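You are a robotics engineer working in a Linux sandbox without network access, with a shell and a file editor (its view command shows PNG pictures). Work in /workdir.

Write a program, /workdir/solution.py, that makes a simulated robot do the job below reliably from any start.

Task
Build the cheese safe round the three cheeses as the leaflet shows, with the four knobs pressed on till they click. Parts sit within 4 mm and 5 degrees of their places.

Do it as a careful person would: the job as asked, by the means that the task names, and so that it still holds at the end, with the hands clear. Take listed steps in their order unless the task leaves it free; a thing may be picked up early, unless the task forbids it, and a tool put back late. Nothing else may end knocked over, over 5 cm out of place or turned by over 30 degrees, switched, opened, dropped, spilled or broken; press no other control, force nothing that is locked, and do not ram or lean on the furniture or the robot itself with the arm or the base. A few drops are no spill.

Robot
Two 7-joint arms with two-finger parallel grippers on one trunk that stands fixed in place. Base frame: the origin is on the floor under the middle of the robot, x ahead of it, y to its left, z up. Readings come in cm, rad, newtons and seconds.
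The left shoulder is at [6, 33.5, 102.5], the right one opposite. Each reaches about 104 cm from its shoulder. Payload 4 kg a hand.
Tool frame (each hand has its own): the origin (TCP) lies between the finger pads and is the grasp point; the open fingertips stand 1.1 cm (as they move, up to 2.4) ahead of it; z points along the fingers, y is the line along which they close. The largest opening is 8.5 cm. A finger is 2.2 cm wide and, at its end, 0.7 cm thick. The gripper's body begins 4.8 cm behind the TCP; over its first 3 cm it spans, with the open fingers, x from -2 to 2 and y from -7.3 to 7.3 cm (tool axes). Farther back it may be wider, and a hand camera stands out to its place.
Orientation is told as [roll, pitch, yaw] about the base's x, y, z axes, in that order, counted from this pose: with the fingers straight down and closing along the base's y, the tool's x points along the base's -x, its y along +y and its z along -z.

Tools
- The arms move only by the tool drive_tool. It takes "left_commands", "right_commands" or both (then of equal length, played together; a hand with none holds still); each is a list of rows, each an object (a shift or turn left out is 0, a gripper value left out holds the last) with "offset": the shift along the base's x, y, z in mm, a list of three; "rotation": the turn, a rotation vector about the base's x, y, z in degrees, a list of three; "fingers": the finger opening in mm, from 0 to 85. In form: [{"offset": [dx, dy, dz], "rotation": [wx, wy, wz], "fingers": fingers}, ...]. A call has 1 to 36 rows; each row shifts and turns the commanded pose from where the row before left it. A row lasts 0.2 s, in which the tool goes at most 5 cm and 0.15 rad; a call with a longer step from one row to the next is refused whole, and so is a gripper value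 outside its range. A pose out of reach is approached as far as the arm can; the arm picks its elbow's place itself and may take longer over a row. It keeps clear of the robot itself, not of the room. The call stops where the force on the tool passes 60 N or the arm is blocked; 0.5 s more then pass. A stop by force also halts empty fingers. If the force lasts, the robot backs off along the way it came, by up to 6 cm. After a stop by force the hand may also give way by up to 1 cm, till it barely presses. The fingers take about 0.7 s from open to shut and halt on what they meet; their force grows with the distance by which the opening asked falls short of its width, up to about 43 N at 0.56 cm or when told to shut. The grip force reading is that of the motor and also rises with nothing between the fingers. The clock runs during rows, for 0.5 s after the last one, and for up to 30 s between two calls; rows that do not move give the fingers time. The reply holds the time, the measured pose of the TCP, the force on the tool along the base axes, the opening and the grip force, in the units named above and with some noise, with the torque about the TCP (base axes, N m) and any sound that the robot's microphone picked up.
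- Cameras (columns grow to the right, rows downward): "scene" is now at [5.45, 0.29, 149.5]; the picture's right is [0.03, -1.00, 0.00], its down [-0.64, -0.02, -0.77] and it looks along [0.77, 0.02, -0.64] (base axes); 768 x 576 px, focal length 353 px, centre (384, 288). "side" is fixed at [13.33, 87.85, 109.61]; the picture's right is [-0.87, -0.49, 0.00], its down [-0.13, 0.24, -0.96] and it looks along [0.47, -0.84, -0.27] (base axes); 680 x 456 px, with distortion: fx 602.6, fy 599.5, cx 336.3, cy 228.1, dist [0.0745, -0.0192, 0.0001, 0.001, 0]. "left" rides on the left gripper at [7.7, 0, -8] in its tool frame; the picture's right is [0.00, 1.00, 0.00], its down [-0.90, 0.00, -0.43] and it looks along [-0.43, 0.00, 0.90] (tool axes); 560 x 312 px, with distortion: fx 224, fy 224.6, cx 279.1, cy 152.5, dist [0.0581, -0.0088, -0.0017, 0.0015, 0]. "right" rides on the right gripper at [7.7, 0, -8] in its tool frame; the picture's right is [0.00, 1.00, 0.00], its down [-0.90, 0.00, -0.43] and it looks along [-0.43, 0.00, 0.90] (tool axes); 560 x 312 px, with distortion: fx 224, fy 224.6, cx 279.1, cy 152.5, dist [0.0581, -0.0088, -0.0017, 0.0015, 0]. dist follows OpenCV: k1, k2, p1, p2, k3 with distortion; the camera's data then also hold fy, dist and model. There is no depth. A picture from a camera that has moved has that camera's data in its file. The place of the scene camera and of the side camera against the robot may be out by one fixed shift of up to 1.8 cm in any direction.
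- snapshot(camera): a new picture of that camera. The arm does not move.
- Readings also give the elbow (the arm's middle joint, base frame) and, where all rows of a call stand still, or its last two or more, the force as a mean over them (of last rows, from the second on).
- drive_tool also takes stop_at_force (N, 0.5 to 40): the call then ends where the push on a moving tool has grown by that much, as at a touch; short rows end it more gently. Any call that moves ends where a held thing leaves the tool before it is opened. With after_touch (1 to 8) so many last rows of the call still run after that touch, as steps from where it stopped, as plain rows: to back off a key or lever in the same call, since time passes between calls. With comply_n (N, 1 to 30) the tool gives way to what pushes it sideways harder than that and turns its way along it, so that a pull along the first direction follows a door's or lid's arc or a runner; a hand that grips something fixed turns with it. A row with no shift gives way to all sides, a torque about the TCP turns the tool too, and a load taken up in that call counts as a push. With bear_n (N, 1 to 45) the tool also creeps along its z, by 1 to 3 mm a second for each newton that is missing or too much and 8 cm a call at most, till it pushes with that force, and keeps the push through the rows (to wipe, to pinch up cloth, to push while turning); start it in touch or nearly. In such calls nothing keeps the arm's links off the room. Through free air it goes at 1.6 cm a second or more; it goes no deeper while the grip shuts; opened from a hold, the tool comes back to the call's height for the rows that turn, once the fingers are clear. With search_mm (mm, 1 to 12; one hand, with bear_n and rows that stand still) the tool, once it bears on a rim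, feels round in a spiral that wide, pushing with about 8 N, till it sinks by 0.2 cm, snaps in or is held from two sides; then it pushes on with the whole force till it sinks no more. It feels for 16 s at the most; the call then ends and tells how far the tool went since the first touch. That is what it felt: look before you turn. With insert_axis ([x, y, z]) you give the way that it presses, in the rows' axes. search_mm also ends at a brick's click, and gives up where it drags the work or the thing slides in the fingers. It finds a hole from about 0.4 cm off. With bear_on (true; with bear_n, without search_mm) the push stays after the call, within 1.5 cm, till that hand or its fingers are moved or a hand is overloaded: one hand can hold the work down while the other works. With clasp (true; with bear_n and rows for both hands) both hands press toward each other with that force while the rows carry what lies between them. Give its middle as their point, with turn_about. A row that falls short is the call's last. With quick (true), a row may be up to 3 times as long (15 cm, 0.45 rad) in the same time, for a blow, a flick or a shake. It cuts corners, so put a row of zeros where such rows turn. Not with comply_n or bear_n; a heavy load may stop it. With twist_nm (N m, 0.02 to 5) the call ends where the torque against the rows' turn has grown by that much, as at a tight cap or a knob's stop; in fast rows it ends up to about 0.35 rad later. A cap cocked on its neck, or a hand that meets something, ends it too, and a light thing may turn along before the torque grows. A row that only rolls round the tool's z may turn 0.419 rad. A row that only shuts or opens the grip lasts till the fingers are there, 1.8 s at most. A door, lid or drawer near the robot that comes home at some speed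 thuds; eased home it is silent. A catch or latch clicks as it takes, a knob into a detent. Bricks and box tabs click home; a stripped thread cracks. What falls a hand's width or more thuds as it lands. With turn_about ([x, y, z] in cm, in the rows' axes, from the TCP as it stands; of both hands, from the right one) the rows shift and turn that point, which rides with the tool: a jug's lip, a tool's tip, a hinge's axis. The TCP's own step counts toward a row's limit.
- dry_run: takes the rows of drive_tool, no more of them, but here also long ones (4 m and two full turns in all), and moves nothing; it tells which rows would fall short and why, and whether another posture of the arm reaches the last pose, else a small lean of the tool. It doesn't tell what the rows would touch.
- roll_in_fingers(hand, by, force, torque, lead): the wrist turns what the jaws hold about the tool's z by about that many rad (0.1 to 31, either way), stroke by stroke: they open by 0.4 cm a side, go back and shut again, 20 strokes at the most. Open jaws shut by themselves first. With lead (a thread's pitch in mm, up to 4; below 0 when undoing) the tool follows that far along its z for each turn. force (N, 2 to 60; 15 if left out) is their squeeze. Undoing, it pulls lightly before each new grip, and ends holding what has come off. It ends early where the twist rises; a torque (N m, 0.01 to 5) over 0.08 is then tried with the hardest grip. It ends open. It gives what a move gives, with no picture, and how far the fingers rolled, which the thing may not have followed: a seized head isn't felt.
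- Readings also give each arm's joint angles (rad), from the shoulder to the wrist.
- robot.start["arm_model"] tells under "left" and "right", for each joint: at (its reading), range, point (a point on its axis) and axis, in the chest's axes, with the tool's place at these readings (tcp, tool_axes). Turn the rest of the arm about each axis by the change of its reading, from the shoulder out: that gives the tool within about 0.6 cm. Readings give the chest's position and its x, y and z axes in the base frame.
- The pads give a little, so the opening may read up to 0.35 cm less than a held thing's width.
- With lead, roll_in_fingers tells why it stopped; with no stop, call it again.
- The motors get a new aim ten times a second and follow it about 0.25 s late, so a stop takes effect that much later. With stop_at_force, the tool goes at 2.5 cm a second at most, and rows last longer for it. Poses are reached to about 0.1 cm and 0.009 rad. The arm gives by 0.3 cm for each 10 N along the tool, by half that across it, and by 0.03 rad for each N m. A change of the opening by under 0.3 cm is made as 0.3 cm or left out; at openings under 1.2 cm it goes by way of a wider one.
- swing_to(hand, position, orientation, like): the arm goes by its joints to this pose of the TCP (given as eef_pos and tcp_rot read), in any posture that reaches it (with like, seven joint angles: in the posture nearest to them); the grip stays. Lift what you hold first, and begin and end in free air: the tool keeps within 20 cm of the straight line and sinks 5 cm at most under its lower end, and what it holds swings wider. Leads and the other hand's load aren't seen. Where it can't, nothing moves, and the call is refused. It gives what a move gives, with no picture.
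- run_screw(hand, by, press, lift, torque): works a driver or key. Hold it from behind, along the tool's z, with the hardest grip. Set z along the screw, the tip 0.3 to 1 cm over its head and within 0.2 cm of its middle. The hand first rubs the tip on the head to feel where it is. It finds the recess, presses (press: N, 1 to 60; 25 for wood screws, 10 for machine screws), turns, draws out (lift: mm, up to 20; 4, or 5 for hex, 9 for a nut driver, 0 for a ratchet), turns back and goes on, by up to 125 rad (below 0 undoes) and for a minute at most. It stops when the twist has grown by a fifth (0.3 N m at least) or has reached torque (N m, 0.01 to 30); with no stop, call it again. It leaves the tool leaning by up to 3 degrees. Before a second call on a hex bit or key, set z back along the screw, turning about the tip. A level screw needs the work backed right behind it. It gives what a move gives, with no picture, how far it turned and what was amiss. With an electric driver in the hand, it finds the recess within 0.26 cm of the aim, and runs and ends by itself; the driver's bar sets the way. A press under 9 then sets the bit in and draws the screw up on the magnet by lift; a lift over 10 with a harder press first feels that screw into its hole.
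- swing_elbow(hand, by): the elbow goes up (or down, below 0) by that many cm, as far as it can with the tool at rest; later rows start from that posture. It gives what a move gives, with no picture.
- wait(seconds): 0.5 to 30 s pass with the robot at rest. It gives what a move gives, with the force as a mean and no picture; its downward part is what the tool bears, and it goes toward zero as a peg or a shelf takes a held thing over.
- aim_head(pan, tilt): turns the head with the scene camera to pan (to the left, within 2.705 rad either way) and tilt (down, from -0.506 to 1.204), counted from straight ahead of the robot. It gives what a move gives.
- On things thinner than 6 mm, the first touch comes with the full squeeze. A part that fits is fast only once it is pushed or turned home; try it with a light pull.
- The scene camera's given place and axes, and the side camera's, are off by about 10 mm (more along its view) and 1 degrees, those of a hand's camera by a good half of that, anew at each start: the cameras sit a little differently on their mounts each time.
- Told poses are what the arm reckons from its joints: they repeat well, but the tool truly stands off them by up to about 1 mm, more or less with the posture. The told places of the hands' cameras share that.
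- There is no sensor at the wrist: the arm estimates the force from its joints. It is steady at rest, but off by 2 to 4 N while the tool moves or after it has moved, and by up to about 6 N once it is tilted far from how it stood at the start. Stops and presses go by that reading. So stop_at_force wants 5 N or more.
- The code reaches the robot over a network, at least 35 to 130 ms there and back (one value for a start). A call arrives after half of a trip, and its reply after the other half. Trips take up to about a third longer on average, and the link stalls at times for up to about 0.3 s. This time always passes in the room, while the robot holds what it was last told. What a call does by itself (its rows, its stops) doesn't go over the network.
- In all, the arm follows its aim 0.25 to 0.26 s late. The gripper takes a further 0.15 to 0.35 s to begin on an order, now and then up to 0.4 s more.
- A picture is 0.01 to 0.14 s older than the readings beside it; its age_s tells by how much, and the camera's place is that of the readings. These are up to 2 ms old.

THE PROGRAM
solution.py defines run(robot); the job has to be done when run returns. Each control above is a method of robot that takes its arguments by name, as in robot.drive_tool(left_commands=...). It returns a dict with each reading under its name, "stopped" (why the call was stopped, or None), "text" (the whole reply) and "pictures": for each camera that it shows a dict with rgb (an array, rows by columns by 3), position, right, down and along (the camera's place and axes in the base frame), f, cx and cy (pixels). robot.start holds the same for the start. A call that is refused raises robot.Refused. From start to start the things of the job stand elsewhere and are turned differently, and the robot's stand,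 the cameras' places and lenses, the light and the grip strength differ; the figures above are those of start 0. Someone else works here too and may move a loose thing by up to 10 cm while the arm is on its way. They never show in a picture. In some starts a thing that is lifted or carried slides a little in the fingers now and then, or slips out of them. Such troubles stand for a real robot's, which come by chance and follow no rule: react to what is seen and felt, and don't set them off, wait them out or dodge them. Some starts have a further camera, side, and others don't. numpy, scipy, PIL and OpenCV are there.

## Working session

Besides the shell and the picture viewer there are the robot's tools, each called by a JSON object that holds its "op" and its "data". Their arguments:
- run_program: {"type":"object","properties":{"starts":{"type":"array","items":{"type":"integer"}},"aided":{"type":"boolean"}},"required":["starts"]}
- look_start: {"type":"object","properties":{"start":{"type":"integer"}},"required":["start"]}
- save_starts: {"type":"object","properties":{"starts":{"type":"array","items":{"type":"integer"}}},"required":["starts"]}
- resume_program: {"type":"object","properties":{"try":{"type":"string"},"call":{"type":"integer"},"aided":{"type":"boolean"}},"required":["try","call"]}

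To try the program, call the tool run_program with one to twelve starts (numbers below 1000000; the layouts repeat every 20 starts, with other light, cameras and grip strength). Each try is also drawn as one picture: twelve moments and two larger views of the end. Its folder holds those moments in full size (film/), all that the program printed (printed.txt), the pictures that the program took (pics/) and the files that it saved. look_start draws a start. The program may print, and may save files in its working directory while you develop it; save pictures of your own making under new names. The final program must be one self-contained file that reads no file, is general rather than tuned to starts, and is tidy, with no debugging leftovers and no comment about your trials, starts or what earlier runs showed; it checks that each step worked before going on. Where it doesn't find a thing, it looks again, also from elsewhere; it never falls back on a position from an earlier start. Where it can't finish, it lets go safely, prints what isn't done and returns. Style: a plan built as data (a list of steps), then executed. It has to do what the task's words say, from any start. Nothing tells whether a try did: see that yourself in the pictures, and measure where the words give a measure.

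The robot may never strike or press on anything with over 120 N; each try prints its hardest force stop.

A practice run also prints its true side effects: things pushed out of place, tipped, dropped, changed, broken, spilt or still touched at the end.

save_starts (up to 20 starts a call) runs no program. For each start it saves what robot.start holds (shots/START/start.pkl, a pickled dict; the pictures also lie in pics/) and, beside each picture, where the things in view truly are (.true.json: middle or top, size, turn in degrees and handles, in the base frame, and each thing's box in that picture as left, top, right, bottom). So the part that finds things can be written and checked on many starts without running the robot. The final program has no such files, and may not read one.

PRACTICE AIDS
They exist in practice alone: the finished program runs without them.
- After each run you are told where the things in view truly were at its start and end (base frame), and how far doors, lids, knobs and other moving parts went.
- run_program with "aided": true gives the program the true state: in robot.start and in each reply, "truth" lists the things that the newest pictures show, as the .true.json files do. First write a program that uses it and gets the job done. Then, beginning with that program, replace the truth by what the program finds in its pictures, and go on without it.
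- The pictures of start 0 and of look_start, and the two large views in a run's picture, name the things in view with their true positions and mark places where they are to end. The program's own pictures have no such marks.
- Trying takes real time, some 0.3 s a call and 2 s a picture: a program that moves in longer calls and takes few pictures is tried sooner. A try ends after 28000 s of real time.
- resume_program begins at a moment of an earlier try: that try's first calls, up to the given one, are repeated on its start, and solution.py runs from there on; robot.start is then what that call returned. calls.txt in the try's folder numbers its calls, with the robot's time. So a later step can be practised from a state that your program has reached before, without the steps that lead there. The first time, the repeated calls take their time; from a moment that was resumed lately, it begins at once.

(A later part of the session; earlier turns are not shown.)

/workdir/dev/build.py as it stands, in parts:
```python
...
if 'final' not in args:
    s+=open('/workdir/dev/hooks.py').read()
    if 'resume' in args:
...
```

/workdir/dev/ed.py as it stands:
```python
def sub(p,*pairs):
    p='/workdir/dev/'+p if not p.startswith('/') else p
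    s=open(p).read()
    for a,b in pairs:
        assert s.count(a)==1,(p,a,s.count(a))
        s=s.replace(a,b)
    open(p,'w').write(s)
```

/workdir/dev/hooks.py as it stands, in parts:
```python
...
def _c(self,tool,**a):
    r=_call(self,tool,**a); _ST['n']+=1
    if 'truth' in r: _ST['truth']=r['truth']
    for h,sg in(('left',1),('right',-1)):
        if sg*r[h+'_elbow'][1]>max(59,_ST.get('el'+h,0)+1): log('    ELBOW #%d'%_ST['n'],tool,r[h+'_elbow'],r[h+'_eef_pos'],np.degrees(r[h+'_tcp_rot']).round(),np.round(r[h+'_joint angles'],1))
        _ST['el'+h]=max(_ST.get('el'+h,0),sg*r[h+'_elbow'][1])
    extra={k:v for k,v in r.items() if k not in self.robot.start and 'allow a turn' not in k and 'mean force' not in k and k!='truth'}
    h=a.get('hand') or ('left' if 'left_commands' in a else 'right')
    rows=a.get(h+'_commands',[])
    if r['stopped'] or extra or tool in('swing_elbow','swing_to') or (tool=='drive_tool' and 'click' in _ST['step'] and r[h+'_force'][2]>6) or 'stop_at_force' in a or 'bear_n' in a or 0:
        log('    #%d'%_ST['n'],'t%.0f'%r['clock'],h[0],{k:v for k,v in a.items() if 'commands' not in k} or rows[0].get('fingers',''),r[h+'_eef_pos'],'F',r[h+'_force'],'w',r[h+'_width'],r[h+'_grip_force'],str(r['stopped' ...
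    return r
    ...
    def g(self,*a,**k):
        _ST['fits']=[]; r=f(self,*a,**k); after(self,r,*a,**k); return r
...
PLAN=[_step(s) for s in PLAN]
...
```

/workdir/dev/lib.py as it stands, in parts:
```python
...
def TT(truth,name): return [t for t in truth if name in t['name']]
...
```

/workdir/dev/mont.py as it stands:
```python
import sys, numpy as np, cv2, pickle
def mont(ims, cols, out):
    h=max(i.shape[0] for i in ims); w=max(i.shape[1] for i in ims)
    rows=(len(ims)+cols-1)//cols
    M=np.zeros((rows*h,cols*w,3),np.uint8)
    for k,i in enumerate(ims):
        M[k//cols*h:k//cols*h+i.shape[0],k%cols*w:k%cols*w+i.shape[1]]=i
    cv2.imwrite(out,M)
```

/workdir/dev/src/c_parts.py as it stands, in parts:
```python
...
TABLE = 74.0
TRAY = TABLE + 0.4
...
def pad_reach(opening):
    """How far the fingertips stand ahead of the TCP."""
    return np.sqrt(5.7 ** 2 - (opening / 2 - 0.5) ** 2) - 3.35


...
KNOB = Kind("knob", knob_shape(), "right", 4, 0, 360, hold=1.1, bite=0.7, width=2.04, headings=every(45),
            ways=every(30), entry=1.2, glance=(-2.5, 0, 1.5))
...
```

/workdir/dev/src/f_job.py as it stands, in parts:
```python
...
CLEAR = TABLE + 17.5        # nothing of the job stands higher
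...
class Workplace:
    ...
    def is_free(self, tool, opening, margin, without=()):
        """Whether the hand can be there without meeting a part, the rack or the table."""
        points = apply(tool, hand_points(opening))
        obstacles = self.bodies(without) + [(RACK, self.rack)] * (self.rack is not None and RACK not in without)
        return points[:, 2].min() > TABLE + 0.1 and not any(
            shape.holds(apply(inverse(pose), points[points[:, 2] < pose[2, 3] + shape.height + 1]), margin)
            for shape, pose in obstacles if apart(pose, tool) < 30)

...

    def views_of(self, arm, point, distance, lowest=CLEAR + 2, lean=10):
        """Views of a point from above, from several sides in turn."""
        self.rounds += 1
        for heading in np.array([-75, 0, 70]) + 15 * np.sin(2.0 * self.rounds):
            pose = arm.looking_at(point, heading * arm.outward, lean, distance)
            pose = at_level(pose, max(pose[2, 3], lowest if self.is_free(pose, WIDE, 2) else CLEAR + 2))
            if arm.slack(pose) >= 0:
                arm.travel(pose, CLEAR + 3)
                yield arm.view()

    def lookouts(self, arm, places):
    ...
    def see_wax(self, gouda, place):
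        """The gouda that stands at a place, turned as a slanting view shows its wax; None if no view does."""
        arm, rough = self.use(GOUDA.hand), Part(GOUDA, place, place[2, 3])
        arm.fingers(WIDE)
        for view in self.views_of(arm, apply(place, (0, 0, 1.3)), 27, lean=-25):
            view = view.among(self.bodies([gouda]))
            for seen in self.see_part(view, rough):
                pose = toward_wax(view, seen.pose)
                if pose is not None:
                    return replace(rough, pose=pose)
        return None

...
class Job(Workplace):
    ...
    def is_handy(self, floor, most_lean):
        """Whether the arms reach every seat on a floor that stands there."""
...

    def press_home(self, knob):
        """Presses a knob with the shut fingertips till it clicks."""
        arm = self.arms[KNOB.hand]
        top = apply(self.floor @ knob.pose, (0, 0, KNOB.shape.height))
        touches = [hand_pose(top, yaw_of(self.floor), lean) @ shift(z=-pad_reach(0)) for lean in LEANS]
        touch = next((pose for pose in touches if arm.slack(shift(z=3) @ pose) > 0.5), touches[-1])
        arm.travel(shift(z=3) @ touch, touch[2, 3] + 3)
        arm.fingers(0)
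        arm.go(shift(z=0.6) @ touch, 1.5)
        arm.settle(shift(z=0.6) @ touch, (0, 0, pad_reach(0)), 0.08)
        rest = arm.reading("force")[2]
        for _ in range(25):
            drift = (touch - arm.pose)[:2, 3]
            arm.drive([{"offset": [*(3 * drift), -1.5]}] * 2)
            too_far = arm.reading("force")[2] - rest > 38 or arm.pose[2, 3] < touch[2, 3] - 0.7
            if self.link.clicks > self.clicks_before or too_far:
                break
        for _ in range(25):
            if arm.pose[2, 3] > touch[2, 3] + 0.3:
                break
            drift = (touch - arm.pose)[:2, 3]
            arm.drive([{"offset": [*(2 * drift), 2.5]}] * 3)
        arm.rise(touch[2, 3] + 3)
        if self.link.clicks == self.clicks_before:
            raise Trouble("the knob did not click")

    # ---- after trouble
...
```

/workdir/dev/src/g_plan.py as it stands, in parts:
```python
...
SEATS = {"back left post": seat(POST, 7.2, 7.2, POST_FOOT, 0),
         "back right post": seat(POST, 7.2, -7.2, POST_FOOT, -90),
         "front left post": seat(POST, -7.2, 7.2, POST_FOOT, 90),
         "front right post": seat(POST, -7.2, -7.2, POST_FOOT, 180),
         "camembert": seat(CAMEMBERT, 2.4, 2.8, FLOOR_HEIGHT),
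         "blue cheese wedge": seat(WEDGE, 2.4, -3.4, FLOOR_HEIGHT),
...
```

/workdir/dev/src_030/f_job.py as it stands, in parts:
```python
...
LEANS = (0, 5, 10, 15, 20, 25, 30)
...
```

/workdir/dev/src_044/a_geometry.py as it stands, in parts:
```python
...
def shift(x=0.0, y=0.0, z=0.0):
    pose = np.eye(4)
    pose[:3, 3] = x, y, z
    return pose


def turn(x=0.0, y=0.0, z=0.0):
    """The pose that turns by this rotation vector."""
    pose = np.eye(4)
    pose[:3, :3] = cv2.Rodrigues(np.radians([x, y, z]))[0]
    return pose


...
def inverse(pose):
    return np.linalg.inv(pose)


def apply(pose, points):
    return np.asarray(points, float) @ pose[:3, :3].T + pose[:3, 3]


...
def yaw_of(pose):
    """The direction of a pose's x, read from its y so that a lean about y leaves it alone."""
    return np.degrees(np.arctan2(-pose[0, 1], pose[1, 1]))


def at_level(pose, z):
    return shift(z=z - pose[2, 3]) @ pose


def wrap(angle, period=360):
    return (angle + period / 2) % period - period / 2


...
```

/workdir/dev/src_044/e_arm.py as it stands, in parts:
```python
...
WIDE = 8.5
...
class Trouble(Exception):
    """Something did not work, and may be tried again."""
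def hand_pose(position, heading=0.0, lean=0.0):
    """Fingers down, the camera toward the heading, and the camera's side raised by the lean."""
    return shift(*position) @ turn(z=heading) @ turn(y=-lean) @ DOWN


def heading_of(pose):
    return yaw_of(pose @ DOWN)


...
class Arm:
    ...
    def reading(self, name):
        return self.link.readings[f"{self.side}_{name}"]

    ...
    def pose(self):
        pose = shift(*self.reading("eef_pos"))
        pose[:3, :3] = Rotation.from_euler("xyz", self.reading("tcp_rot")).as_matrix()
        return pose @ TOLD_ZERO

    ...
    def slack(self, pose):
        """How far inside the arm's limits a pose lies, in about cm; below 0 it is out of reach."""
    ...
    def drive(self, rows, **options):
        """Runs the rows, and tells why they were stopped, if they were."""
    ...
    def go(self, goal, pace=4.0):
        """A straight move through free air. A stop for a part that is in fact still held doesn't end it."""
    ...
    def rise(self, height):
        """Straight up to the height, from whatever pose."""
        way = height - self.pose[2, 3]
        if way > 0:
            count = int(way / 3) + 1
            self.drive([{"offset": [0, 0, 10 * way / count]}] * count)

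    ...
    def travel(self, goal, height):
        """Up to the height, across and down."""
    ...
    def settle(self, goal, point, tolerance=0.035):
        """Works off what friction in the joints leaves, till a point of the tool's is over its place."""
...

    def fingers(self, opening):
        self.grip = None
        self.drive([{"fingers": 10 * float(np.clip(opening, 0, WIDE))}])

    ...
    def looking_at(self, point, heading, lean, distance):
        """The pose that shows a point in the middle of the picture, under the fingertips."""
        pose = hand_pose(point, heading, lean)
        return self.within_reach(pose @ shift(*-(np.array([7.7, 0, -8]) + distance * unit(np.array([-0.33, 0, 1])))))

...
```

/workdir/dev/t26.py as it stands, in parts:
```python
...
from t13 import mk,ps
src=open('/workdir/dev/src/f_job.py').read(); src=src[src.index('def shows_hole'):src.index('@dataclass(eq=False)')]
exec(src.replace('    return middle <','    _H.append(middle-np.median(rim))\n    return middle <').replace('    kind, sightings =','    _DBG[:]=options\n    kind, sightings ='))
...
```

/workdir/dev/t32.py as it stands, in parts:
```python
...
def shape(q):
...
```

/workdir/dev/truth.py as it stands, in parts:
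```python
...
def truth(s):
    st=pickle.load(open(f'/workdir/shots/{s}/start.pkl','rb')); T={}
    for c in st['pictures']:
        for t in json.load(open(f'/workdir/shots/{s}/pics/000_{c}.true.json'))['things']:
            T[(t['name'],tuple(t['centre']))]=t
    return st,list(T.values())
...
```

```bash
cd /workdir/dev; cat build.py; python3 - <<'EOF'
from ed import sub
sub('src/f_job.py',
('''    def press_home(self, knob):
        """Presses a knob with the shut fingertips till it clicks."""
        arm = self.arms[KNOB.hand]
        top = apply(self.floor @ knob.pose, (0, 0, KNOB.shape.height))
        touches = [hand_pose(top, yaw_of(self.floor), lean) @ shift(z=-pad_reach(0)) for lean in LEANS]
        touch = next((pose for pose in touches if arm.slack(shift(z=3) @ pose) > 0.5), touches[-1])
        arm.travel(shift(z=3) @ touch, touch[2, 3] + 3)
        arm.fingers(0)
        arm.go(shift(z=0.6) @ touch, 1.5)
        arm.settle(shift(z=0.6) @ touch, (0, 0, pad_reach(0)), 0.08)
        rest = arm.reading("force")[2]
        for _ in range(25):
            drift = (touch - arm.pose)[:2, 3]
            arm.drive([{"offset": [*(3 * drift), -1.5]}] * 2)
            too_far = arm.reading("force")[2] - rest > 38 or arm.pose[2, 3] < touch[2, 3] - 0.7
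            if self.link.clicks > self.clicks_before or too_far:
                break
        for _ in range(25):
            if arm.pose[2, 3] > touch[2, 3] + 0.3:
                break
            drift = (touch - arm.pose)[:2, 3]
            arm.drive([{"offset": [*(2 * drift), 2.5]}] * 3)
        arm.rise(touch[2, 3] + 3)
        if self.link.clicks == self.clicks_before:
            raise Trouble("the knob did not click")
''','''    def press_home(self, knob):
        """Presses a knob with the shut fingertips till it clicks.

        Tips that lean bear on it with their lower edge, which has to be near its middle.
        """
        arm = self.arms[KNOB.hand]
        top = apply(self.floor @ knob.pose, (0, 0, KNOB.shape.height))
        for edge in (0.8, 0.4, 1.2):
            touches = [hand_pose(top, yaw_of(self.floor), lean) @ shift(edge - 0.8 * (lean == 0), 0, -pad_reach(0))
                       for lean in LEANS]
            touch = next((pose for pose in touches if arm.slack(shift(z=3) @ pose) > 0.5), touches[-1])
            arm.travel(shift(z=3) @ touch, touch[2, 3] + 3)
            arm.fingers(0)
            if arm.press(touch):
                return
        raise Trouble("the knob did not click")
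'''))
sub('src/e_arm.py',
('''    def fingers(self, opening):''','''    def press(self, touch, most=38):
        """Presses straight down at a pose, harder and harder, and tells whether something clicked.

        The arm gives under the load and would slide off, so each step also steers back over the spot.
        """
        def step(down, count, steer):
            self.drive([{"offset": [*(steer * (touch - self.pose)[:2, 3]), -down]}] * count)

        self.go(shift(z=0.6) @ touch, 1.5)
        self.settle(shift(z=0.6) @ touch, (0, 0, pad_reach(0)), 0.08)
        clicks, rest = self.link.clicks, self.reading("force")[2]
        for _ in range(25):
            step(1.5, 2, 3)
            too_far = self.reading("force")[2] - rest > most or self.pose[2, 3] < touch[2, 3] - 0.7
            if self.link.clicks > clicks or too_far:
                break
        for _ in range(25):
            if self.pose[2, 3] > touch[2, 3] + 0.3:
                break
            step(-2.5, 3, 2)
        self.rise(touch[2, 3] + 3)
        return self.link.clicks > clicks

    def fingers(self, opening):'''))
sub('hooks.py',("""'click' in _ST['step'] and""","""'press' in _ST['step'] and"""))
EOF
```

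```text
"""build.py [final] [resume RUN STEP] [extra.py ...]"""
import glob,sys,pickle,base64
args=sys.argv[1:]
s='\n\n'.join(open(f).read().strip('\n')+'\n' for f in sorted(glob.glob('/workdir/dev/src/*.py')))
if 'final' not in args:
    s+=open('/workdir/dev/hooks.py').read()
    if 'resume' in args:
        k=args.index('resume'); run,step=args[k+1:k+3]; del args[k:k+3]
        folder=sorted(glob.glob(f'/workdir/runs/{run}*'))[0]
        st=[x for x in pickle.load(open(folder+'/states.pkl','rb')) if step in x['what']][0]
        print(folder.split('/')[-1],'call',st['n'],st['what'])
        s+='\n_ST["resume"]=pickle.loads(__import__("base64").b64decode(%r))\n'%base64.b64encode(pickle.dumps(st))
    for f in args: s+='\n'+open(f).read()
open('/workdir/solution.py','w').write(s); compile(s,'solution.py','exec'); print(len(s.splitlines()),'lines')
```

```bash
cd /workdir/dev; python3 - <<'EOF'
from ed import sub
sub('build.py',("if step in x['what']][0]","if step.split('#')[0] in x['what']][int((step+'#0').split('#')[1])]"))
EOF
cat > x_one.py <<'EOF'
_i0=Job.__init__
def _i1(self,robot):
    _i0(self,robot); PLAN[:]=PLAN[:1]
Job.__init__=_i1
EOF
python3 build.py resume 046_start60 "back left knob#1" x_one.py
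```

```text
046_start60 call 1069 press on the back left knob
2061 lines
```

{"op": "resume_program", "data": {"try": "046_start60", "call": 1069}}

```text
start 60: the program ran to its end; ended at 1444 s after 21 calls; force stops 0; side effects: none; picture: runs/047_start60/film.png
truly, at the start (base frame, cm): cheese safe floor middle [67.4, 3.0, 75.3], turned -104.0 degrees; grooved post middle [58.7, -20.6, 81.4], turned -92.0 degrees; grooved post middle [58.5, -25.8, 81.4], turned -2.0 degrees; grooved post middle [58.3, -31.0, 81.4], turned -92.0 degrees; grooved post middle [58.2, -36.2, 81.4], turned -2.0 degrees; gauze panel middle [64.5, -28.6, 79.3], turned -92.0 degrees; gauze panel middle [68.5, -28.7, 79.3], turned -92.0 degrees; gauze panel middle [72.5, -28.8, 79.3], turned -92.0 degrees; sliding gauze door middle [76.8, -29.0, 81.1], turned -92.0 degrees; small camembert middle [57.2, 48.2, 75.7], turned -12.0 degrees; blue cheese wedge middle [55.6, 40.5, 76.0], turned -12.0 degrees; waxed gouda block middle [54.2, 33.8, 75.7], turned -12.0 degrees; cheese safe roof middle [71.1, 37.8, 76.5], turned -102.0 degrees; brass knob middle [52.5, -20.4, 75.4], turned -92.0 degrees; brass knob middle [52.3, -25.6, 75.4], turned -92.0 degrees; brass knob middle [52.1, -30.8, 75.4], turned -92.0 degrees
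truly, at the end (base frame, cm): cheese safe floor middle [58.2, 9.0, 75.3], turned -104.0 degrees; grooved post middle [63.5, 0.3, 81.9], turned -104.0 degrees; grooved post middle [67.0, 14.3, 81.9], turned -14.0 degrees; grooved post middle [53.0, 17.8, 81.9], turned 75.0 degrees; grooved post middle [49.5, 3.8, 81.9], turned 165.0 degrees; gauze panel middle [60.1, 15.9, 81.5], turned -14.0 degrees; gauze panel middle [65.3, 7.3, 81.5], turned -104.0 degrees; gauze panel middle [56.6, 2.0, 81.5], turned -14.0 degrees; sliding gauze door middle [51.3, 10.8, 83.3], turned -104.0 degrees; small camembert middle [61.3, 11.2, 77.9], turned -25.0 degrees; blue cheese wedge middle [59.8, 5.1, 78.2], turned -15.0 degrees; waxed gouda block middle [54.9, 9.8, 77.9], turned 76.0 degrees; cheese safe roof middle [58.3, 9.0, 88.7], turned -104.0 degrees; brass knob middle [67.8, 14.7, 88.9], turned 156.0 degrees; brass knob middle [53.8, -25.7, 75.4], turned -92.0 degrees; brass knob middle [53.6, -30.9, 75.4], turned -92.0 degrees
The cheese safe is built.
```

```bash
cd /workdir/dev; cut -c1-160 ../runs/047_start60/log.txt; grep -n "gouda" ../runs/046_start60/log.txt | head -5 | cut -c1-250; python3 build.py
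```

```text
== press on the back left knob  (call 1069, 758 s real)
  p0 safe True (58.36 8.89 74.00 y-13.7 t0.0) 0.83 0.83 0.82 0.82 0.82 []
  p0 inspect [-0.13 -0.01 -0.06 | 0.0 0.0 0.0] 0.69
    #1080 t1434 r  [67.37, 14.77, 92.63] F [-1.5, -2.6, 6.9] w 0.0 24.1  
    #1081 t1435 r  [67.37, 14.85, 92.58] F [-1.7, -3.1, 10.7] w 0.0 31.8  
    #1082 t1436 r  [67.4, 14.8, 92.53] F [-2.9, -4.0, 13.4] w 0.0 24.3  {'heard': 'snap'}
  p1 safe True (58.39 8.91 74.00 y-13.7 t0.0) 0.88 0.88 0.88 0.88 0.88 []
  p1 inspect [-0.05 -0.06 -0.04 | 0.0 0.0 0.0] 0.72
elbows 33.39 3.59 calls 1090 real 779
125:  p47 hints ['gouda 55,35:0.92', 'roof 72,38:0.87', 'wedge 57,41:0.84', 'camembert 58,49:0.80', 'wedge 81,-35:0.70', 'gouda 77,31:0.57', 'camembert 119,4:0.52']
127:  p48 recognise gouda ['54,34:0.80']
131:  p49 recognise gouda ['54,34:0.86']
134:  stock ['roof(71.10 37.94 77.52 y-11.8', 'gouda(54.20 33.89 76.06 y168.9', 'camembert(57.18 48.30 76.06 y-0.0', 'wedge(55.67 40.60 76.28 y-11.4']
219:== set down the gouda block  (call 556, 609 s real)
2054 lines
```

{"op": "run_program", "data": {"starts": [100,105,116,117]}}

```text
start 100: the program ran to its end; ended at 2019 s after 1343 calls; force stops 0; side effects: none; picture: runs/048_start100/film.png
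truly, at the start (base frame, cm): cheese safe floor middle [67.4, 3.0, 75.3], turned -104.0 degrees; grooved post middle [58.7, -20.6, 81.4], turned -92.0 degrees; grooved post middle [58.5, -25.8, 81.4], turned -2.0 degrees; grooved post middle [58.3, -31.0, 81.4], turned -92.0 degrees; grooved post middle [58.2, -36.2, 81.4], turned -2.0 degrees; gauze panel middle [64.5, -28.6, 79.3], turned -92.0 degrees; gauze panel middle [68.5, -28.7, 79.3], turned -92.0 degrees; gauze panel middle [72.5, -28.8, 79.3], turned -92.0 degrees; sliding gauze door middle [76.8, -29.0, 81.1], turned -92.0 degrees; small camembert middle [57.2, 48.2, 75.7], turned -12.0 degrees; blue cheese wedge middle [55.6, 40.5, 76.0], turned -12.0 degrees; waxed gouda block middle [54.2, 33.8, 75.7], turned -12.0 degrees; cheese safe roof middle [71.1, 37.8, 76.5], turned -102.0 degrees; brass knob middle [52.5, -20.4, 75.4], turned -92.0 degrees; brass knob middle [52.3, -25.6, 75.4], turned -92.0 degrees; brass knob middle [52.1, -30.8, 75.4], turned -92.0 degrees
truly, at the end (base frame, cm): cheese safe floor middle [55.3, 6.1, 75.3], turned -104.0 degrees; grooved post middle [60.6, -2.6, 81.9], turned -104.0 degrees; grooved post middle [64.0, 11.4, 81.9], turned -14.0 degrees; grooved post middle [50.1, 14.8, 81.9], turned 76.0 degrees; grooved post middle [46.6, 0.8, 81.9], turned 166.0 degrees; gauze panel middle [64.5, -28.6, 79.3], turned -92.0 degrees; gauze panel middle [68.5, -28.7, 79.3], turned -92.0 degrees; gauze panel middle [72.5, -28.8, 79.3], turned -92.0 degrees; sliding gauze door middle [76.8, -29.0, 81.1], turned -92.0 degrees; small camembert middle [58.4, 8.2, 77.9], turned -25.0 degrees; blue cheese wedge middle [56.9, 2.3, 78.2], turned -14.0 degrees; waxed gouda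 block middle [54.2, 33.8, 75.7], turned -12.0 degrees; cheese safe roof middle [71.1, 37.8, 76.5], turned -102.0 degrees; brass knob middle [52.5, -20.4, 75.4], turned -92.0 degrees; brass knob middle [52.3, -25.6, 75.4], turned -92.0 degrees; brass knob middle [52.1, -30.8, 75.4], turned -92.0 degrees
Stopped: the gouda is not where it was seen. Not done: set down the gouda block; check the camembert; check the blue cheese wedge; slide in the left panel; slide in the back panel; slide in the right panel; put on the roof; slide in the door; press on the back left knob; press on the back right knob; press on the front left knob; press on the front right knob; take the hands clear

start 105: the program ran to its end; ended at 1139 s after 863 calls; force stops 0; side effects: none; picture: runs/048_start105/film.png
truly, at the start (base frame, cm): cheese safe floor middle [48.5, -1.0, 75.3], turned -94.0 degrees; grooved post middle [39.1, -23.6, 81.4], turned -80.0 degrees; grooved post middle [40.0, -28.8, 81.4], turned 10.0 degrees; grooved post middle [40.9, -33.9, 81.4], turned -80.0 degrees; grooved post middle [41.8, -39.0, 81.4], turned 10.0 degrees; gauze panel middle [46.5, -30.3, 79.3], turned -80.0 degrees; gauze panel middle [50.4, -29.6, 79.3], turned -80.0 degrees; gauze panel middle [54.3, -28.9, 79.3], turned -80.0 degrees; sliding gauze door middle [58.6, -28.1, 81.1], turned -80.0 degrees; small camembert middle [35.4, 39.6, 75.7], turned -10.0 degrees; blue cheese wedge middle [34.0, 31.9, 76.0], turned -10.0 degrees; waxed gouda block middle [32.8, 25.1, 75.7], turned -10.0 degrees; cheese safe roof middle [49.5, 29.7, 76.5], turned -100.0 degrees; brass knob middle [33.0, -24.7, 75.4], turned -80.0 degrees; brass knob middle [33.9, -29.8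, 75.4], turned -80.0 degrees; brass knob middle [34.8, -35.0, 75.4], turned -80.0 degrees
truly, at the end (base frame, cm): cheese safe floor middle [48.5, -1.0, 75.3], turned -94.0 degrees; grooved post middle [55.1, -8.7, 81.9], turned -95.0 degrees; grooved post middle [56.2, 5.7, 81.9], turned -5.0 degrees; grooved post middle [40.7, -7.6, 82.0], turned 176.0 degrees; grooved post middle [41.8, 6.8, 81.9], turned 86.0 degrees; gauze panel middle [55.6, -1.6, 81.5], turned -94.0 degrees; gauze panel middle [49.0, 6.2, 81.5], turned -4.0 degrees; gauze panel middle [47.9, -8.1, 81.5], turned -4.0 degrees; sliding gauze door middle [41.3, -0.4, 83.3], turned -95.0 degrees; small camembert middle [51.1, 1.7, 77.9], turned -44.0 degrees; blue cheese wedge middle [50.6, -4.5, 78.2], turned -5.0 degrees; waxed gouda block middle [45.1, -0.8, 77.9], turned -94.0 degrees; cheese safe roof middle [48.5, -1.0, 88.7], turned -95.0 degrees; brass knob middle [40.1, -8.2, 88.9], turned -144.0 degrees; brass knob middle [41.3, 7.4, 88.9], turned -144.0 degrees; brass knob middle [56.8, 6.2, 88.9], turned -24.0 degrees
The cheese safe is built.

start 116: the program ran to its end; ended at 1130 s after 844 calls; force stops 0; side effects: none; picture: runs/048_start116/film.png
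truly, at the start (base frame, cm): cheese safe floor middle [63.3, 0.7, 75.3], turned -92.0 degrees; grooved post middle [54.7, -22.7, 81.4], turned -89.0 degrees; grooved post middle [54.7, -27.9, 81.4], turned 1.0 degrees; grooved post middle [54.8, -33.1, 81.4], turned -89.0 degrees; grooved post middle [54.9, -38.3, 81.4], turned 1.0 degrees; gauze panel middle [60.9, -30.4, 79.3], turned -89.0 degrees; gauze panel middle [64.9, -30.3, 79.3], turned -89.0 degrees; gauze panel middle [68.9, -30.3, 79.3], turned -89.0 degrees; sliding gauze door middle [73.2, -30.2, 81.1], turned -89.0 degrees; small camembert middle [52.0, 39.7, 75.7], turned -16.0 degrees; blue cheese wedge middle [49.8, 32.2, 76.0], turned -16.0 degrees; waxed gouda block middle [47.9, 25.5, 75.7], turned -16.0 degrees; cheese safe roof middle [65.0, 28.3, 76.5], turned -106.0 degrees; brass knob middle [48.5, -22.8, 75.4], turned -89.0 degrees; brass knob middle [48.5, -28.0, 75.4], turned -89.0 degrees; brass knob middle [48.6, -33.2, 75.4], turned -89.0 degrees
truly, at the end (base frame, cm): cheese safe floor middle [56.5, 1.0, 75.3], turned -93.0 degrees; grooved post middle [64.1, 7.9, 81.9], turned -3.0 degrees; grooved post middle [49.7, 8.6, 81.9], turned 87.0 degrees; grooved post middle [63.4, -6.5, 81.9], turned -92.0 degrees; grooved post middle [49.0, -5.8, 81.9], turned 178.0 degrees; gauze panel middle [56.8, 8.2, 81.5], turned -3.0 degrees; gauze panel middle [63.7, 0.7, 81.5], turned -93.0 degrees; gauze panel middle [56.3, -6.1, 81.5], turned -3.0 degrees; sliding gauze door middle [49.3, 1.3, 83.3], turned -92.0 degrees; small camembert middle [59.1, 3.7, 77.9], turned -19.0 degrees; blue cheese wedge middle [58.7, -2.5, 78.2], turned -3.0 degrees; waxed gouda block middle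 [53.2, 1.2, 77.9], turned -93.0 degrees; cheese safe roof middle [56.5, 1.0, 88.7], turned -92.0 degrees; brass knob middle [64.7, 8.5, 88.9], turned 178.0 degrees; brass knob middle [64.0, -7.1, 88.9], turned -92.0 degrees; brass knob middle [49.1, 9.2, 88.9], turned -152.0 degrees
The cheese safe is built.

start 117: the program ran to its end; ended at 1233 s after 882 calls; force stops 0; side effects: none; picture: runs/048_start117/film.png
truly, at the start (base frame, cm): cheese safe floor middle [48.8, -9.3, 75.3], turned -112.0 degrees; grooved post middle [39.5, -31.7, 81.4], turned -96.0 degrees; grooved post middle [38.9, -36.9, 81.4], turned -6.0 degrees; grooved post middle [38.3, -42.0, 81.4], turned -96.0 degrees; grooved post middle [37.8, -47.2, 81.4], turned -6.0 degrees; gauze panel middle [44.7, -40.1, 79.3], turned -96.0 degrees; gauze panel middle [48.7, -40.5, 79.3], turned -96.0 degrees; gauze panel middle [52.6, -41.0, 79.3], turned -96.0 degrees; sliding gauze door middle [56.9, -41.4, 81.1], turned -96.0 degrees; small camembert middle [33.4, 27.9, 75.7], turned -3.0 degrees; blue cheese wedge middle [33.0, 20.1, 76.0], turned -3.0 degrees; waxed gouda block middle [32.6, 13.2, 75.7], turned -3.0 degrees; cheese safe roof middle [48.7, 19.7, 76.5], turned -93.0 degrees; brass knob middle [33.3, -31.0, 75.4], turned -96.0 degrees; brass knob middle [32.7, -36.2, 75.4], turned -96.0 degrees; brass knob middle [32.2, -41.4, 75.4], turned -96.0 degrees
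truly, at the end (base frame, cm): cheese safe floor middle [48.8, -9.3, 75.3], turned -112.0 degrees; grooved post middle [52.8, -18.7, 81.9], turned -112.0 degrees; grooved post middle [58.2, -5.4, 81.9], turned -22.0 degrees; grooved post middle [39.4, -13.3, 81.9], turned 158.0 degrees; grooved post middle [44.9, 0.1, 81.9], turned 68.0 degrees; gauze panel middle [51.5, -2.6, 81.5], turned -22.0 degrees; gauze panel middle [55.5, -12.0, 81.5], turned -112.0 degrees; gauze panel middle [46.1, -16.0, 81.5], turned -22.0 degrees; sliding gauze door middle [42.2, -6.6, 83.3], turned -113.0 degrees; small camembert middle [52.0, -7.7, 77.9], turned 95.0 degrees; blue cheese wedge middle [49.6, -13.5, 78.2], turned -22.0 degrees; waxed gouda block middle [45.6, -8.1, 77.9], turned -112.0 degrees; cheese safe roof middle [48.9, -9.3, 88.7], turned -112.0 degrees; brass knob middle [59.0, -5.0, 88.9], turned -90.0 degrees; brass knob middle [38.6, -13.6, 88.9], turned -60.0 degrees; brass knob middle [44.5, 0.8, 88.9], turned -30.0 degrees
The cheese safe is built.
```

```bash
cd /workdir/dev
grep -n "WAX" ../runs/048_start1{05,16,17}/log.txt | cut -c1-200; grep -n -A25 "set down the gouda" ../runs/048_start100/log.txt | head -50| cut -c1-200
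```

```text
../runs/048_start105/log.txt:144:  p53 WAX px 2.5 tone 0.05 None []
../runs/048_start105/log.txt:145:  p54 WAX px 12.8 tone 0.95 (32.57 25.01 74.39 y-10.0 t0.0) []
../runs/048_start105/log.txt:160:  p60 WAX px 14.1 tone 0.80 (44.88 -0.83 76.54 y-93.0 t0.0) []
../runs/048_start116/log.txt:140:  p53 WAX px 8.4 tone 0.62 (48.05 25.66 74.29 y-16.0 t0.0) []
../runs/048_start116/log.txt:156:  p59 WAX px 14.3 tone 0.73 (53.40 1.22 76.53 y-93.2 t0.0) []
../runs/048_start117/log.txt:143:  p53 WAX px 0.6 tone -0.07 None []
../runs/048_start117/log.txt:144:  p54 WAX px 13.0 tone 1.00 (32.49 13.29 74.41 y-2.8 t0.0) []
../runs/048_start117/log.txt:159:  p60 WAX px 12.4 tone 0.44 (45.50 -7.97 76.54 y-111.5 t0.0) []
144:== set down the gouda block  (call 380, 406 s real)
145-  p54 WAX px 6.9 tone 0.50 None []
146-  p55 WAX px -0.6 tone -0.23 None []
147-  p56 hints ['gouda 55,35:0.89', 'roof 72,39:0.75', 'gouda 113,25:0.60']
148-  p57 recognise roof ['71,38:0.93']
149-  p57 recognise gouda ['54,34:0.95']
150-  p58 recognise roof ['71,38:0.95']
151-  p58 recognise gouda ['54,34:0.88']
152-  stock ['roof(70.99 37.76 77.45 y-11.7', 'gouda(54.10 33.69 76.05 y-11.5']
153-  p59 WAX px 2.0 tone 0.03 None []
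154-  p60 WAX px 2.6 tone 0.08 None []
155-  p61 hints ['gouda 55,35:0.89', 'roof 72,39:0.75', 'gouda 113,25:0.59']
156-  p62 recognise roof ['71,38:0.91']
157-  p62 recognise gouda ['54,34:0.95']
158-  p63 recognise roof ['71,38:0.94']
159-  p63 recognise gouda ['54,34:0.86']
160-  stock ['roof(70.99 37.79 77.43 y-11.7', 'gouda(54.10 33.72 76.10 y-11.0']
161-  p64 WAX px 2.9 tone 0.09 None []
162-  p65 WAX px 1.8 tone 0.03 None []
163-  p66 hints ['gouda 55,35:0.89', 'roof 72,39:0.75', 'gouda 113,25:0.60']
164-  p67 recognise roof ['71,38:0.94']
165-  p67 recognise gouda ['54,34:0.95']
166-  p68 recognise roof ['71,38:0.95']
167-  p68 recognise gouda ['54,34:0.86']
168-  stock ['roof(70.99 37.75 77.47 y-11.7', 'gouda(54.09 33.73 76.06 y-11.0']
169-  p69 WAX px 6.8 tone 0.47 None []
--
189:== set down the gouda block  (call 530, 580 s real)
190-  p81 hints ['gouda 55,35:0.89', 'roof 72,39:0.75', 'gouda 113,25:0.58']
191-  p82 recognise roof ['71,38:0.94']
192-  p82 recognise gouda ['54,34:0.95']
193-  p83 recognise roof ['71,38:0.95']
194-  p83 recognise gouda ['54,34:0.87']
195-  stock ['roof(70.98 37.77 77.46 y-11.7', 'gouda(54.09 33.69 76.07 y-11.1']
196-  p84 WAX px 5.5 tone 0.36 None []
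197-    #553 t807 l {'hand': 'left', 'by': 2.6255359873328814} [55.74, 40.87, 94.47] F [-1.1, -0.2, 0.8] w 8.51 0.2  
198-  p85 WAX px -0.9 tone -0.16 None []
199-  p86 hints ['gouda 55,35:0.89', 'roof 72,39:0.76', 'gouda 113,25:0.57']
200-  p87 recognise roof ['71,38:0.92']
201-  p87 recognise gouda ['54,34:0.96']
202-  p88 recognise roof ['71,38:0.95']
203-  p88 recognise gouda ['54,34:0.86']
204-  stock ['roof(70.97 37.78 77.42 y-11.7', 'gouda(54.11 33.69 76.06 y-11.3']
205-  p89 WAX px 0.4 tone -0.11 None []
206-  p90 WAX px 4.1 tone 0.21 None []
207-  p91 hints ['gouda 55,35:0.89', 'roof 72,39:0.75', 'gouda 113,25:0.58']
208-  p92 recognise roof ['71,38:0.92']
209-  p92 recognise gouda ['54,34:0.95']
210-  p93 recognise roof ['71,38:0.95']
211-  p93 recognise gouda ['54,34:0.87']
```

```bash
cd /workdir/dev; python3 - <<'EOF'
from ed import sub
sub('src/f_job.py',
('''    def views_of(self, arm, point, distance, lowest=CLEAR + 2, lean=10):
        """Views of a point from above, from several sides in turn."""
        self.rounds += 1
        for heading in np.array([-75, 0, 70]) + 15 * np.sin(2.0 * self.rounds):
            pose = arm.looking_at(point, heading * arm.outward, lean, distance)
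            pose = at_level(pose, max(pose[2, 3], lowest if self.is_free(pose, WIDE, 2) else CLEAR + 2))
            if arm.slack(pose) >= 0:
                arm.travel(pose, CLEAR + 3)
                yield arm.view()
''','''    def views_from(self, arm, stands, lowest=CLEAR + 2):
        """Views from those of the stands that the arm reaches, each raised clear of what is under it."""
        for stand in stands:
            stand = at_level(stand, max(stand[2, 3], lowest if self.is_free(stand, WIDE, 2) else CLEAR + 2))
            if arm.slack(stand) >= 0:
                arm.travel(stand, CLEAR + 3)
                yield arm.view()

    def views_of(self, arm, point, distance, lowest=CLEAR + 2, lean=10):
        """Views of a point from above, from several sides in turn."""
        self.rounds += 1
        headings = arm.outward * (np.array([-75, 0, 70]) + 15 * np.sin(2.0 * self.rounds))
        yield from self.views_from(arm, [arm.looking_at(point, h, lean, distance) for h in headings], lowest)
'''),
('''        for view in self.views_of(arm, apply(place, (0, 0, 1.3)), 27, lean=-25):
''','''        stands = [arm.looking_at(apply(place, (beyond, 0, 1.3)), wrap(yaw_of(place) + across), 10, 27)
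                  for beyond in (20, -20) for across in (90, -90)]
        for view in self.views_from(arm, sorted(stands, key=arm.slack, reverse=True)):
'''))
EOF
cat lib.py | head -30; cat t13.py | head -30; cat truth.py
```

```text
import glob, pickle, sys, os
for f in sorted(glob.glob('/workdir/dev/src/*.py')): exec(compile(open(f).read(),f,'exec'))
sys.path.insert(0,'/workdir/dev')
from mont import mont
np.set_printoptions(precision=3,suppress=True,linewidth=200)
def tilt_of(pose): return np.degrees(np.arccos(np.clip(abs(pose[2, 2]), 0, 1)))
def load(run): return pickle.load(open(sorted(glob.glob(f'/workdir/runs/{run}*/snaps.pkl'))[0],'rb'))
def TT(truth,name): return [t for t in truth if name in t['name']]
def toolpose(p):
    h=p['cam']; T=shift(*p['last'][h+'_eef_pos']); T[:3,:3]=Rotation.from_euler('xyz',p['last'][h+'_tcp_rot']).as_matrix()@np.diag([-1.,1,-1]); return T
def tpose(t,dyaw=90): return shift(*t['centre'][:2],t['foot_top_z'][0])@turn(z=t['yaw']+dyaw)
def overlay(v,items,sc=2,crop=None,pad=25,flip=True,label=None):
    im=v.image[:,:,::-1].clip(0,255).astype(np.uint8); px=[v.edges(s,T)[1] for s,T in items]; o=np.zeros(2)
    if crop:
        a=np.concatenate(px) if sum(map(len,px)) else v.size[None]/2; c=(a.min(0)+a.max(0))/2 if crop is True or len(crop)==2 else np.array(crop[2:]); wh=(a.max(0)-a.min(0)+2*pad) if crop is True else np.array(crop[:2])
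        wh=np.minimum(wh,v.size).astype(int); o=np.clip(c-wh/2,0,v.size-wh).astype(int); im=im[o[1]:o[1]+wh[1],o[0]:o[0]+wh[0]]
    im=cv2.resize(im,None,fx=sc,fy=sc,interpolation=cv2.INTER_CUBIC)
    for k,a in enumerate(px):
        for q in a: cv2.circle(im,tuple((((q-o+.5)*sc-.5)*16).astype(int).tolist()),20,[(0,255,0),(255,255,0),(255,0,255),(0,0,255)][k%4],-1,cv2.LINE_AA,4)
    if flip and v.size[1]==312: im=im[::-1,::-1].copy()
    if label is not None: cv2.putText(im,str(label),(5,18),0,.55,(0,255,255),1)
    return im
NAMES={'floor':'floor','post':'post','panel':'panel','door':'door','knob':'knob','roof':'roof','camembert':'camembert','wedge':'wedge','gouda':'gouda'}
def truthposes(T):
    out=[]
    for k in NAMES:
        for t in TT(T,k):
            P=tpose(t,0 if k in('post','wedge','gouda','camembert') else 90)
            if k=='door' and t['tilt']==3: P=P@shift(-.35)@turn(y=3)
            out.append((k,P))
import sys,time; sys.path.insert(0,'/workdir/dev')
from lib import *
class J(Job):
    def __init__(s,p):
        s.floor=p['floor']; s.loose=[Part(KINDS[n],T) for n,T in p['loose']]; s.built={k:Part(KINDS[n],T) for k,(n,T) in enumerate(p['built'])}
def mk(p):
    T=toolpose(p); return J(p),View(p,None if p['mount'] is None or np.allclose(p['mount'],np.eye(4)) else p['mount'],[(finger_shape(p['last'][p['cam']+'_width']),T)]),T
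def ps(T): return '(%.2f %.2f %.2f y%.1f t%.1f)'%(*T[:3,3],yaw_of(T),tilt_of(T))
if __name__=='__main__':
  S=load('024_start3'); ims=[]
  for k in (36,37,38):
    p=S[k]; j,v,T=mk(p); bl=[(SHAPES[p['held'][0]],T@p['held'][2])] if 'held' in p else []
    print(k,ps(j.floor),TT(p['truth'],'floor')[0]['centre'],TT(p['truth'],'floor')[0]['yaw'])
    for r in (0,1):
        j.floor=p['floor']; t=time.time(); j.see_safe(v,r,bl); print(r,ps(j.floor),time.time()-t)
        if k>36: ims.append(overlay(v,[(FLOOR.shape,j.floor)]+[(q.kind.shape,j.floor@q.pose) for q in j.frame()],sc=1.7,label='%d r%d'%(k,r)))
  mont(ims,2,'/workdir/view/a.png')
import json, pickle, numpy as np
def truth(s):
    st=pickle.load(open(f'/workdir/shots/{s}/start.pkl','rb')); T={}
    for c in st['pictures']:
        for t in json.load(open(f'/workdir/shots/{s}/pics/000_{c}.true.json'))['things']:
            T[(t['name'],tuple(t['centre']))]=t
    return st,list(T.values())
def TT(truth,name): return [t for t in truth if name in t['name']]
```

```bash
cd /workdir/dev; cat > t46.py <<'EOF'
"""geometry of the wax stands"""
from lib import *
from truth import truth
class R:
    def __init__(s,st): s.start=st
rng=np.random.default_rng(0)
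def px(arm,place):
    stands=[arm.looking_at(apply(place,(b,0,1.3)),wrap(yaw_of(place)+a),10,27) for b in(20,-20) for a in(90,-90)]
    out=[]
    for s in sorted(stands,key=arm.slack,reverse=True):
        s=at_level(s,max(s[2,3],CLEAR+2))
        if arm.slack(s)<0: continue
        eye=apply(inverse(place)@s,(7.7,0,-8)); sd=np.sign(eye[0]); si=eye-(2.3*sd,0,1.3)
        loc=apply(inverse(s)@place,(0,0,1.3))-(7.7,0,-8); z=loc@(-.43,0,.9); u,v=224*loc[1]/z,224*(loc@(-.9,0,-.43))/z
        out.append('%.1f(%d,%d h%d y%d)'%(2.6*224*sd*si[0]/(si@si),u,v,heading_of(s),s[1,3]))
    return out
for k in range(20):
    st,T=truth(k); j=Job(R(st)); arm=j.arms['left']; g=TT(T,'gouda'); f=TT(T,'floor')
    if not g or not f: continue
    P=shift(*g[0]['centre'][:2],TRAY)@turn(z=g[0]['yaw']); F=shift(*f[0]['centre'][:2],TABLE)@turn(z=f[0]['yaw']+90)
    F=next(F@shift(-w) for w in range(20) if j.is_handy(F@shift(-w),20) or w==19)
    print(k,'tray',px(arm,P),'| placed',px(arm,F@SEATS['gouda block'][1]))
    worst=min((max([float(o.split('(')[0]) for o in px(arm,shift(*rng.uniform(-7,7,2))@P@turn(z=rng.uniform(0,360)))]+[0]) for _ in range(30)))
    print('     moved worst',worst)
EOF
python3 t46.py
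```

```text
0 tray ['9.7(165,-28 h78 y35)', '9.7(-165,-28 h-102 y40)', '9.7(-165,-28 h78 y27)', '9.6(161,-28 h-102 y31)'] | placed ['9.9(-167,-28 h-14 y-11)', '9.9(167,-28 h-14 y26)']
     moved worst 9.7
1 tray ['9.7(165,-28 h-94 y27)', '9.7(-165,-28 h86 y23)', '9.7(165,-28 h86 y25)', '9.7(-165,-28 h-94 y30)'] | placed ['9.9(167,-28 h25 y17)', '9.9(-167,-28 h-155 y19)', '6.7(98,-2 h-155 y-11)', '9.2(-145,-36 h25 y-16)']
     moved worst 9.7
2 tray ['9.7(-165,-28 h-75 y25)', '9.7(165,-28 h-75 y35)', '9.7(165,-28 h105 y20)', '9.7(-165,-28 h105 y31)'] | placed ['9.9(167,-28 h0 y25)', '9.9(-167,-28 h0 y-14)']
     moved worst 9.7
3 tray ['9.7(165,-28 h-97 y20)', '9.7(-165,-28 h83 y16)', '9.7(165,-28 h83 y21)', '9.2(-149,-22 h-97 y24)'] | placed ['9.9(167,-28 h3 y12)', '9.3(-148,-41 h3 y-24)']
     moved worst 9.7
4 tray ['9.7(165,-28 h71 y25)', '9.7(-165,-28 h-109 y30)', '9.5(157,-28 h-109 y17)', '9.7(-165,-28 h71 y12)'] | placed ['9.9(167,-28 h1 y13)', '8.2(-126,-65 h1 y-21)']
     moved worst 9.7
5 tray ['9.7(165,-28 h-100 y23)', '9.7(-165,-28 h80 y19)', '9.3(151,-41 h80 y24)', '6.7(-99,-18 h-100 y28)'] | placed ['9.9(167,-28 h-4 y19)', '9.9(-167,-28 h-4 y-20)']
     moved worst 9.7
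6 tray ['9.7(165,-28 h-93 y14)', '9.7(-165,-28 h87 y9)', '9.7(-165,-28 h-93 y16)', '9.7(165,-28 h87 y11)'] | placed ['9.9(167,-28 h7 y11)', '8.5(-129,-50 h7 y-23)']
     moved worst 9.7
7 tray ['9.7(165,-28 h-86 y22)', '9.7(-165,-28 h94 y17)', '9.7(-165,-28 h-86 y19)', '9.7(165,-28 h94 y14)'] | placed ['9.9(167,-28 h-14 y15)', '9.9(-167,-28 h-14 y-22)']
     moved worst 9.7
8 tray ['9.7(-165,-28 h75 y22)', '9.7(165,-28 h-105 y27)', '9.7(-165,-28 h-105 y37)', '9.7(165,-28 h75 y33)'] | placed ['9.9(167,-28 h5 y24)', '9.9(-167,-28 h5 y-15)']
     moved worst 9.7
9 tray ['9.7(165,-28 h-100 y20)', '9.7(-165,-28 h80 y15)', '9.7(165,-28 h80 y22)', '9.5(-157,-27 h-100 y27)'] | placed ['9.9(167,-28 h-1 y15)', '9.8(-164,-31 h-1 y-24)']
     moved worst 9.7
10 tray ['9.7(165,-28 h-90 y32)', '9.7(-165,-28 h90 y28)', '9.1(-145,-29 h-90 y32)', '9.7(165,-28 h90 y28)'] | placed ['9.9(167,-28 h1 y25)', '9.9(-167,-28 h1 y-14)']
     moved worst 9.7
11 tray ['9.7(165,-28 h-89 y31)', '9.7(-165,-28 h91 y27)', '9.7(165,-28 h91 y26)', '9.6(-161,-28 h-89 y31)'] | placed ['9.9(167,-28 h7 y24)', '9.9(-167,-28 h7 y-15)']
     moved worst 9.7
12 tray ['9.7(165,-28 h-94 y29)', '9.7(-165,-28 h86 y24)', '9.7(165,-28 h86 y27)', '9.1(-145,-28 h-94 y31)'] | placed ['9.9(167,-28 h-7 y25)', '9.9(-167,-28 h-7 y-13)']
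     moved worst 9.7
13 tray ['9.7(165,-28 h-97 y23)', '9.7(-165,-28 h83 y19)', '9.7(165,-28 h83 y23)', '9.7(-165,-28 h-97 y28)'] | placed ['9.9(167,-28 h22 y15)', '9.9(-167,-28 h-158 y17)', '5.3(79,7 h-158 y-12)', '8.5(-130,-43 h22 y-17)']
     moved worst 9.7
14 tray ['9.7(165,-28 h-80 y25)', '9.7(-165,-28 h100 y21)', '9.7(-165,-28 h-80 y18)', '9.7(165,-28 h100 y14)'] | placed ['9.9(167,-28 h10 y12)', '8.5(-129,-49 h10 y-22)', '4.3(68,21 h-169 y-15)', '9.9(-167,-28 h-169 y13)']
     moved worst 9.7
15 tray ['9.7(-165,-28 h76 y23)', '9.7(165,-28 h-104 y28)', '9.7(165,-28 h76 y33)', '9.7(-165,-28 h-104 y37)'] | placed ['9.9(167,-28 h-12 y24)', '9.9(-167,-28 h-12 y-14)']
     moved worst 9.7
16 tray ['9.7(-165,-28 h74 y17)', '9.7(165,-28 h-106 y22)', '9.7(-165,-28 h-106 y33)', '9.7(165,-28 h74 y28)'] | placed ['9.9(167,-28 h-2 y21)', '9.9(-167,-28 h-2 y-18)']
     moved worst 9.7
17 tray ['9.7(165,-28 h-93 y14)', '9.7(-165,-28 h87 y9)', '9.2(-151,-6 h-93 y13)'] | placed ['9.9(167,-28 h-22 y11)', '9.9(-167,-28 h-22 y-25)']
     moved worst 9.7
18 tray ['9.7(-165,-28 h-89 y23)', '9.7(165,-28 h91 y18)', '8.9(-140,-23 h91 y19)'] | placed ['9.9(167,-28 h0 y17)', '9.4(-151,-45 h0 y-20)']
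     moved worst 9.7
19 tray ['9.7(-165,-28 h-89 y25)', '9.7(165,-28 h91 y21)', '9.7(165,-28 h-89 y26)', '9.7(-165,-28 h91 y21)'] | placed ['9.9(167,-28 h1 y19)', '9.7(-159,-36 h1 y-19)']
     moved worst 9.7
```

```bash
cd /workdir; ls runs/048_start105 runs/048_start105/film; tail -3 runs/048_start105/calls.txt | cut -c1-300; cat dev/sum.py; awk 'length>120{print FILENAME": "FNR": "length}' dev/src/*.py; python3 dev/build.py
```

```text
runs/048_start105:
calls.txt
film
film.png
log.txt
pics
printed.txt
snaps.pkl
solution.py
states.pkl

runs/048_start105/film:
00_0s.png
01_39s.png
02_87s.png
03_126s.png
04_183s.png
05_286s.png
06_391s.png
07_599s.png
08_702s.png
09_823s.png
10_1012s.png
11_1139s.png
861 1135.6 s wait
862 1135.7 s snapshot
863 1138.8 s drive_tool
"""sum.py RUN : what is unusual in the logs"""
import sys,glob,re
for f in sorted(glob.glob(f'/workdir/runs/{sys.argv[1]}*/log.txt')):
    L=open(f).read().split('\n'); print('##',f.split('/')[-2],[l for l in L if 'calls' in l][-1:], 'swings',sum("'by'" in l for l in L),'snaps',sum('snap' in l for l in L))
    step=''; ch=[]; sq=0
    for l in L:
        out=None
        if l.startswith('=='): step=re.sub(r'(stand|set down|slide in|put on|press on) the |  \(.*','',l[3:]); sq=0
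        elif 'TROUBLE' in l or 'Error' in l or 'leant' in l or 'thud' in l: out=l
        elif 'stopped in' in l and 'changed by as much' not in l: out=l
        elif 'squeeze' in l:
            sq+=1
            if float(re.search(r'F (\S+)',l)[1])>3.3 and ' 0.000' not in l or sq==12: out=l
        elif 'NONE' in l: out=l
        elif ' near ' in l or 'twoview' in l:
            m=re.search(r'\[(.*?)\] (\S+)',l); v=[float(x) for x in m[1].replace('|','').split()]
            if max(map(abs,v[:3]))>(0.6 if 'near' in l else 0.25) or float(m[2])<0.55 or max(map(abs,v[3:]))>4: out=l
        elif ' inspect ' in l:
            m=re.search(r'\[(.*?)\] (\S+)',l); v=[float(x) for x in m[1].replace('|','').split()]
            if any(k in step for k in('camem','wedge','gouda')) and 'check' not in step: ch.append('%.2f,%.2f,%.1f(%d)'%(v[0],v[1],v[5],sq))
            if max(abs(v[0]),abs(v[1]))>(0.4 if 'panel' in step or 'door' in step else 0.22) or abs(v[2])>0.3 or float(m[2])<0.55 or max(map(abs,v[3:]))>2: out=l.split('[(')[0]
        elif ' held [' in l:
            m=re.search(r'\[(.*?)\] (.*)',l); v=[float(x) for x in m[1].replace('|','').split()]
            if max(map(abs,v[:3]))>0.3 or max(map(abs,v[3:]))>2 or max(map(float,m[2].split()[:2]))<0.45: out=l
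        elif ' side [' in l:
            m=re.search(r'\[(.*?)\] (\S+)',l); v=[float(x) for x in m[1].replace('|','').split()]
            if max(map(abs,v[:3]))>0.3 or max(map(abs,v[3:]))>1.2 or float(m[2])<0.55: out=l
        elif ' grooves ' in l:
            m=re.search(r'\[(.*?)\]',l); v=[float(x) for x in m[1].replace('|','').split()]
            if 'False' in l or max(map(abs,v[:2]))>0.3: out=l
        elif ' safe ' in l:
            if 'False' in l or float(re.search(r'\) (\S+)',l)[1])<0.55: out=l.split('[(')[0]
        elif 'recognise' in l and '[]' in l: out=l
        elif any(k in l for k in('TRUTH','SLIP','SURVEY','PUTDOWN','ELBOW','2VIEWS',"'like'",'out of reach','pulled')) and 'aside' not in step: out=l
        if out: print('  ',step,'|',re.sub(r'\s+',' ',out)[:int(sys.argv[2]) if len(sys.argv)>2 else 170])
    print('   cheeses',*ch)
dev/src/c_parts.py: 205: 122
dev/src/e_arm.py: 83: 121
dev/src/e_arm.py: 195: 122
dev/src/f_job.py: 266: 121
dev/src/f_job.py: 646: 122
2060 lines
```

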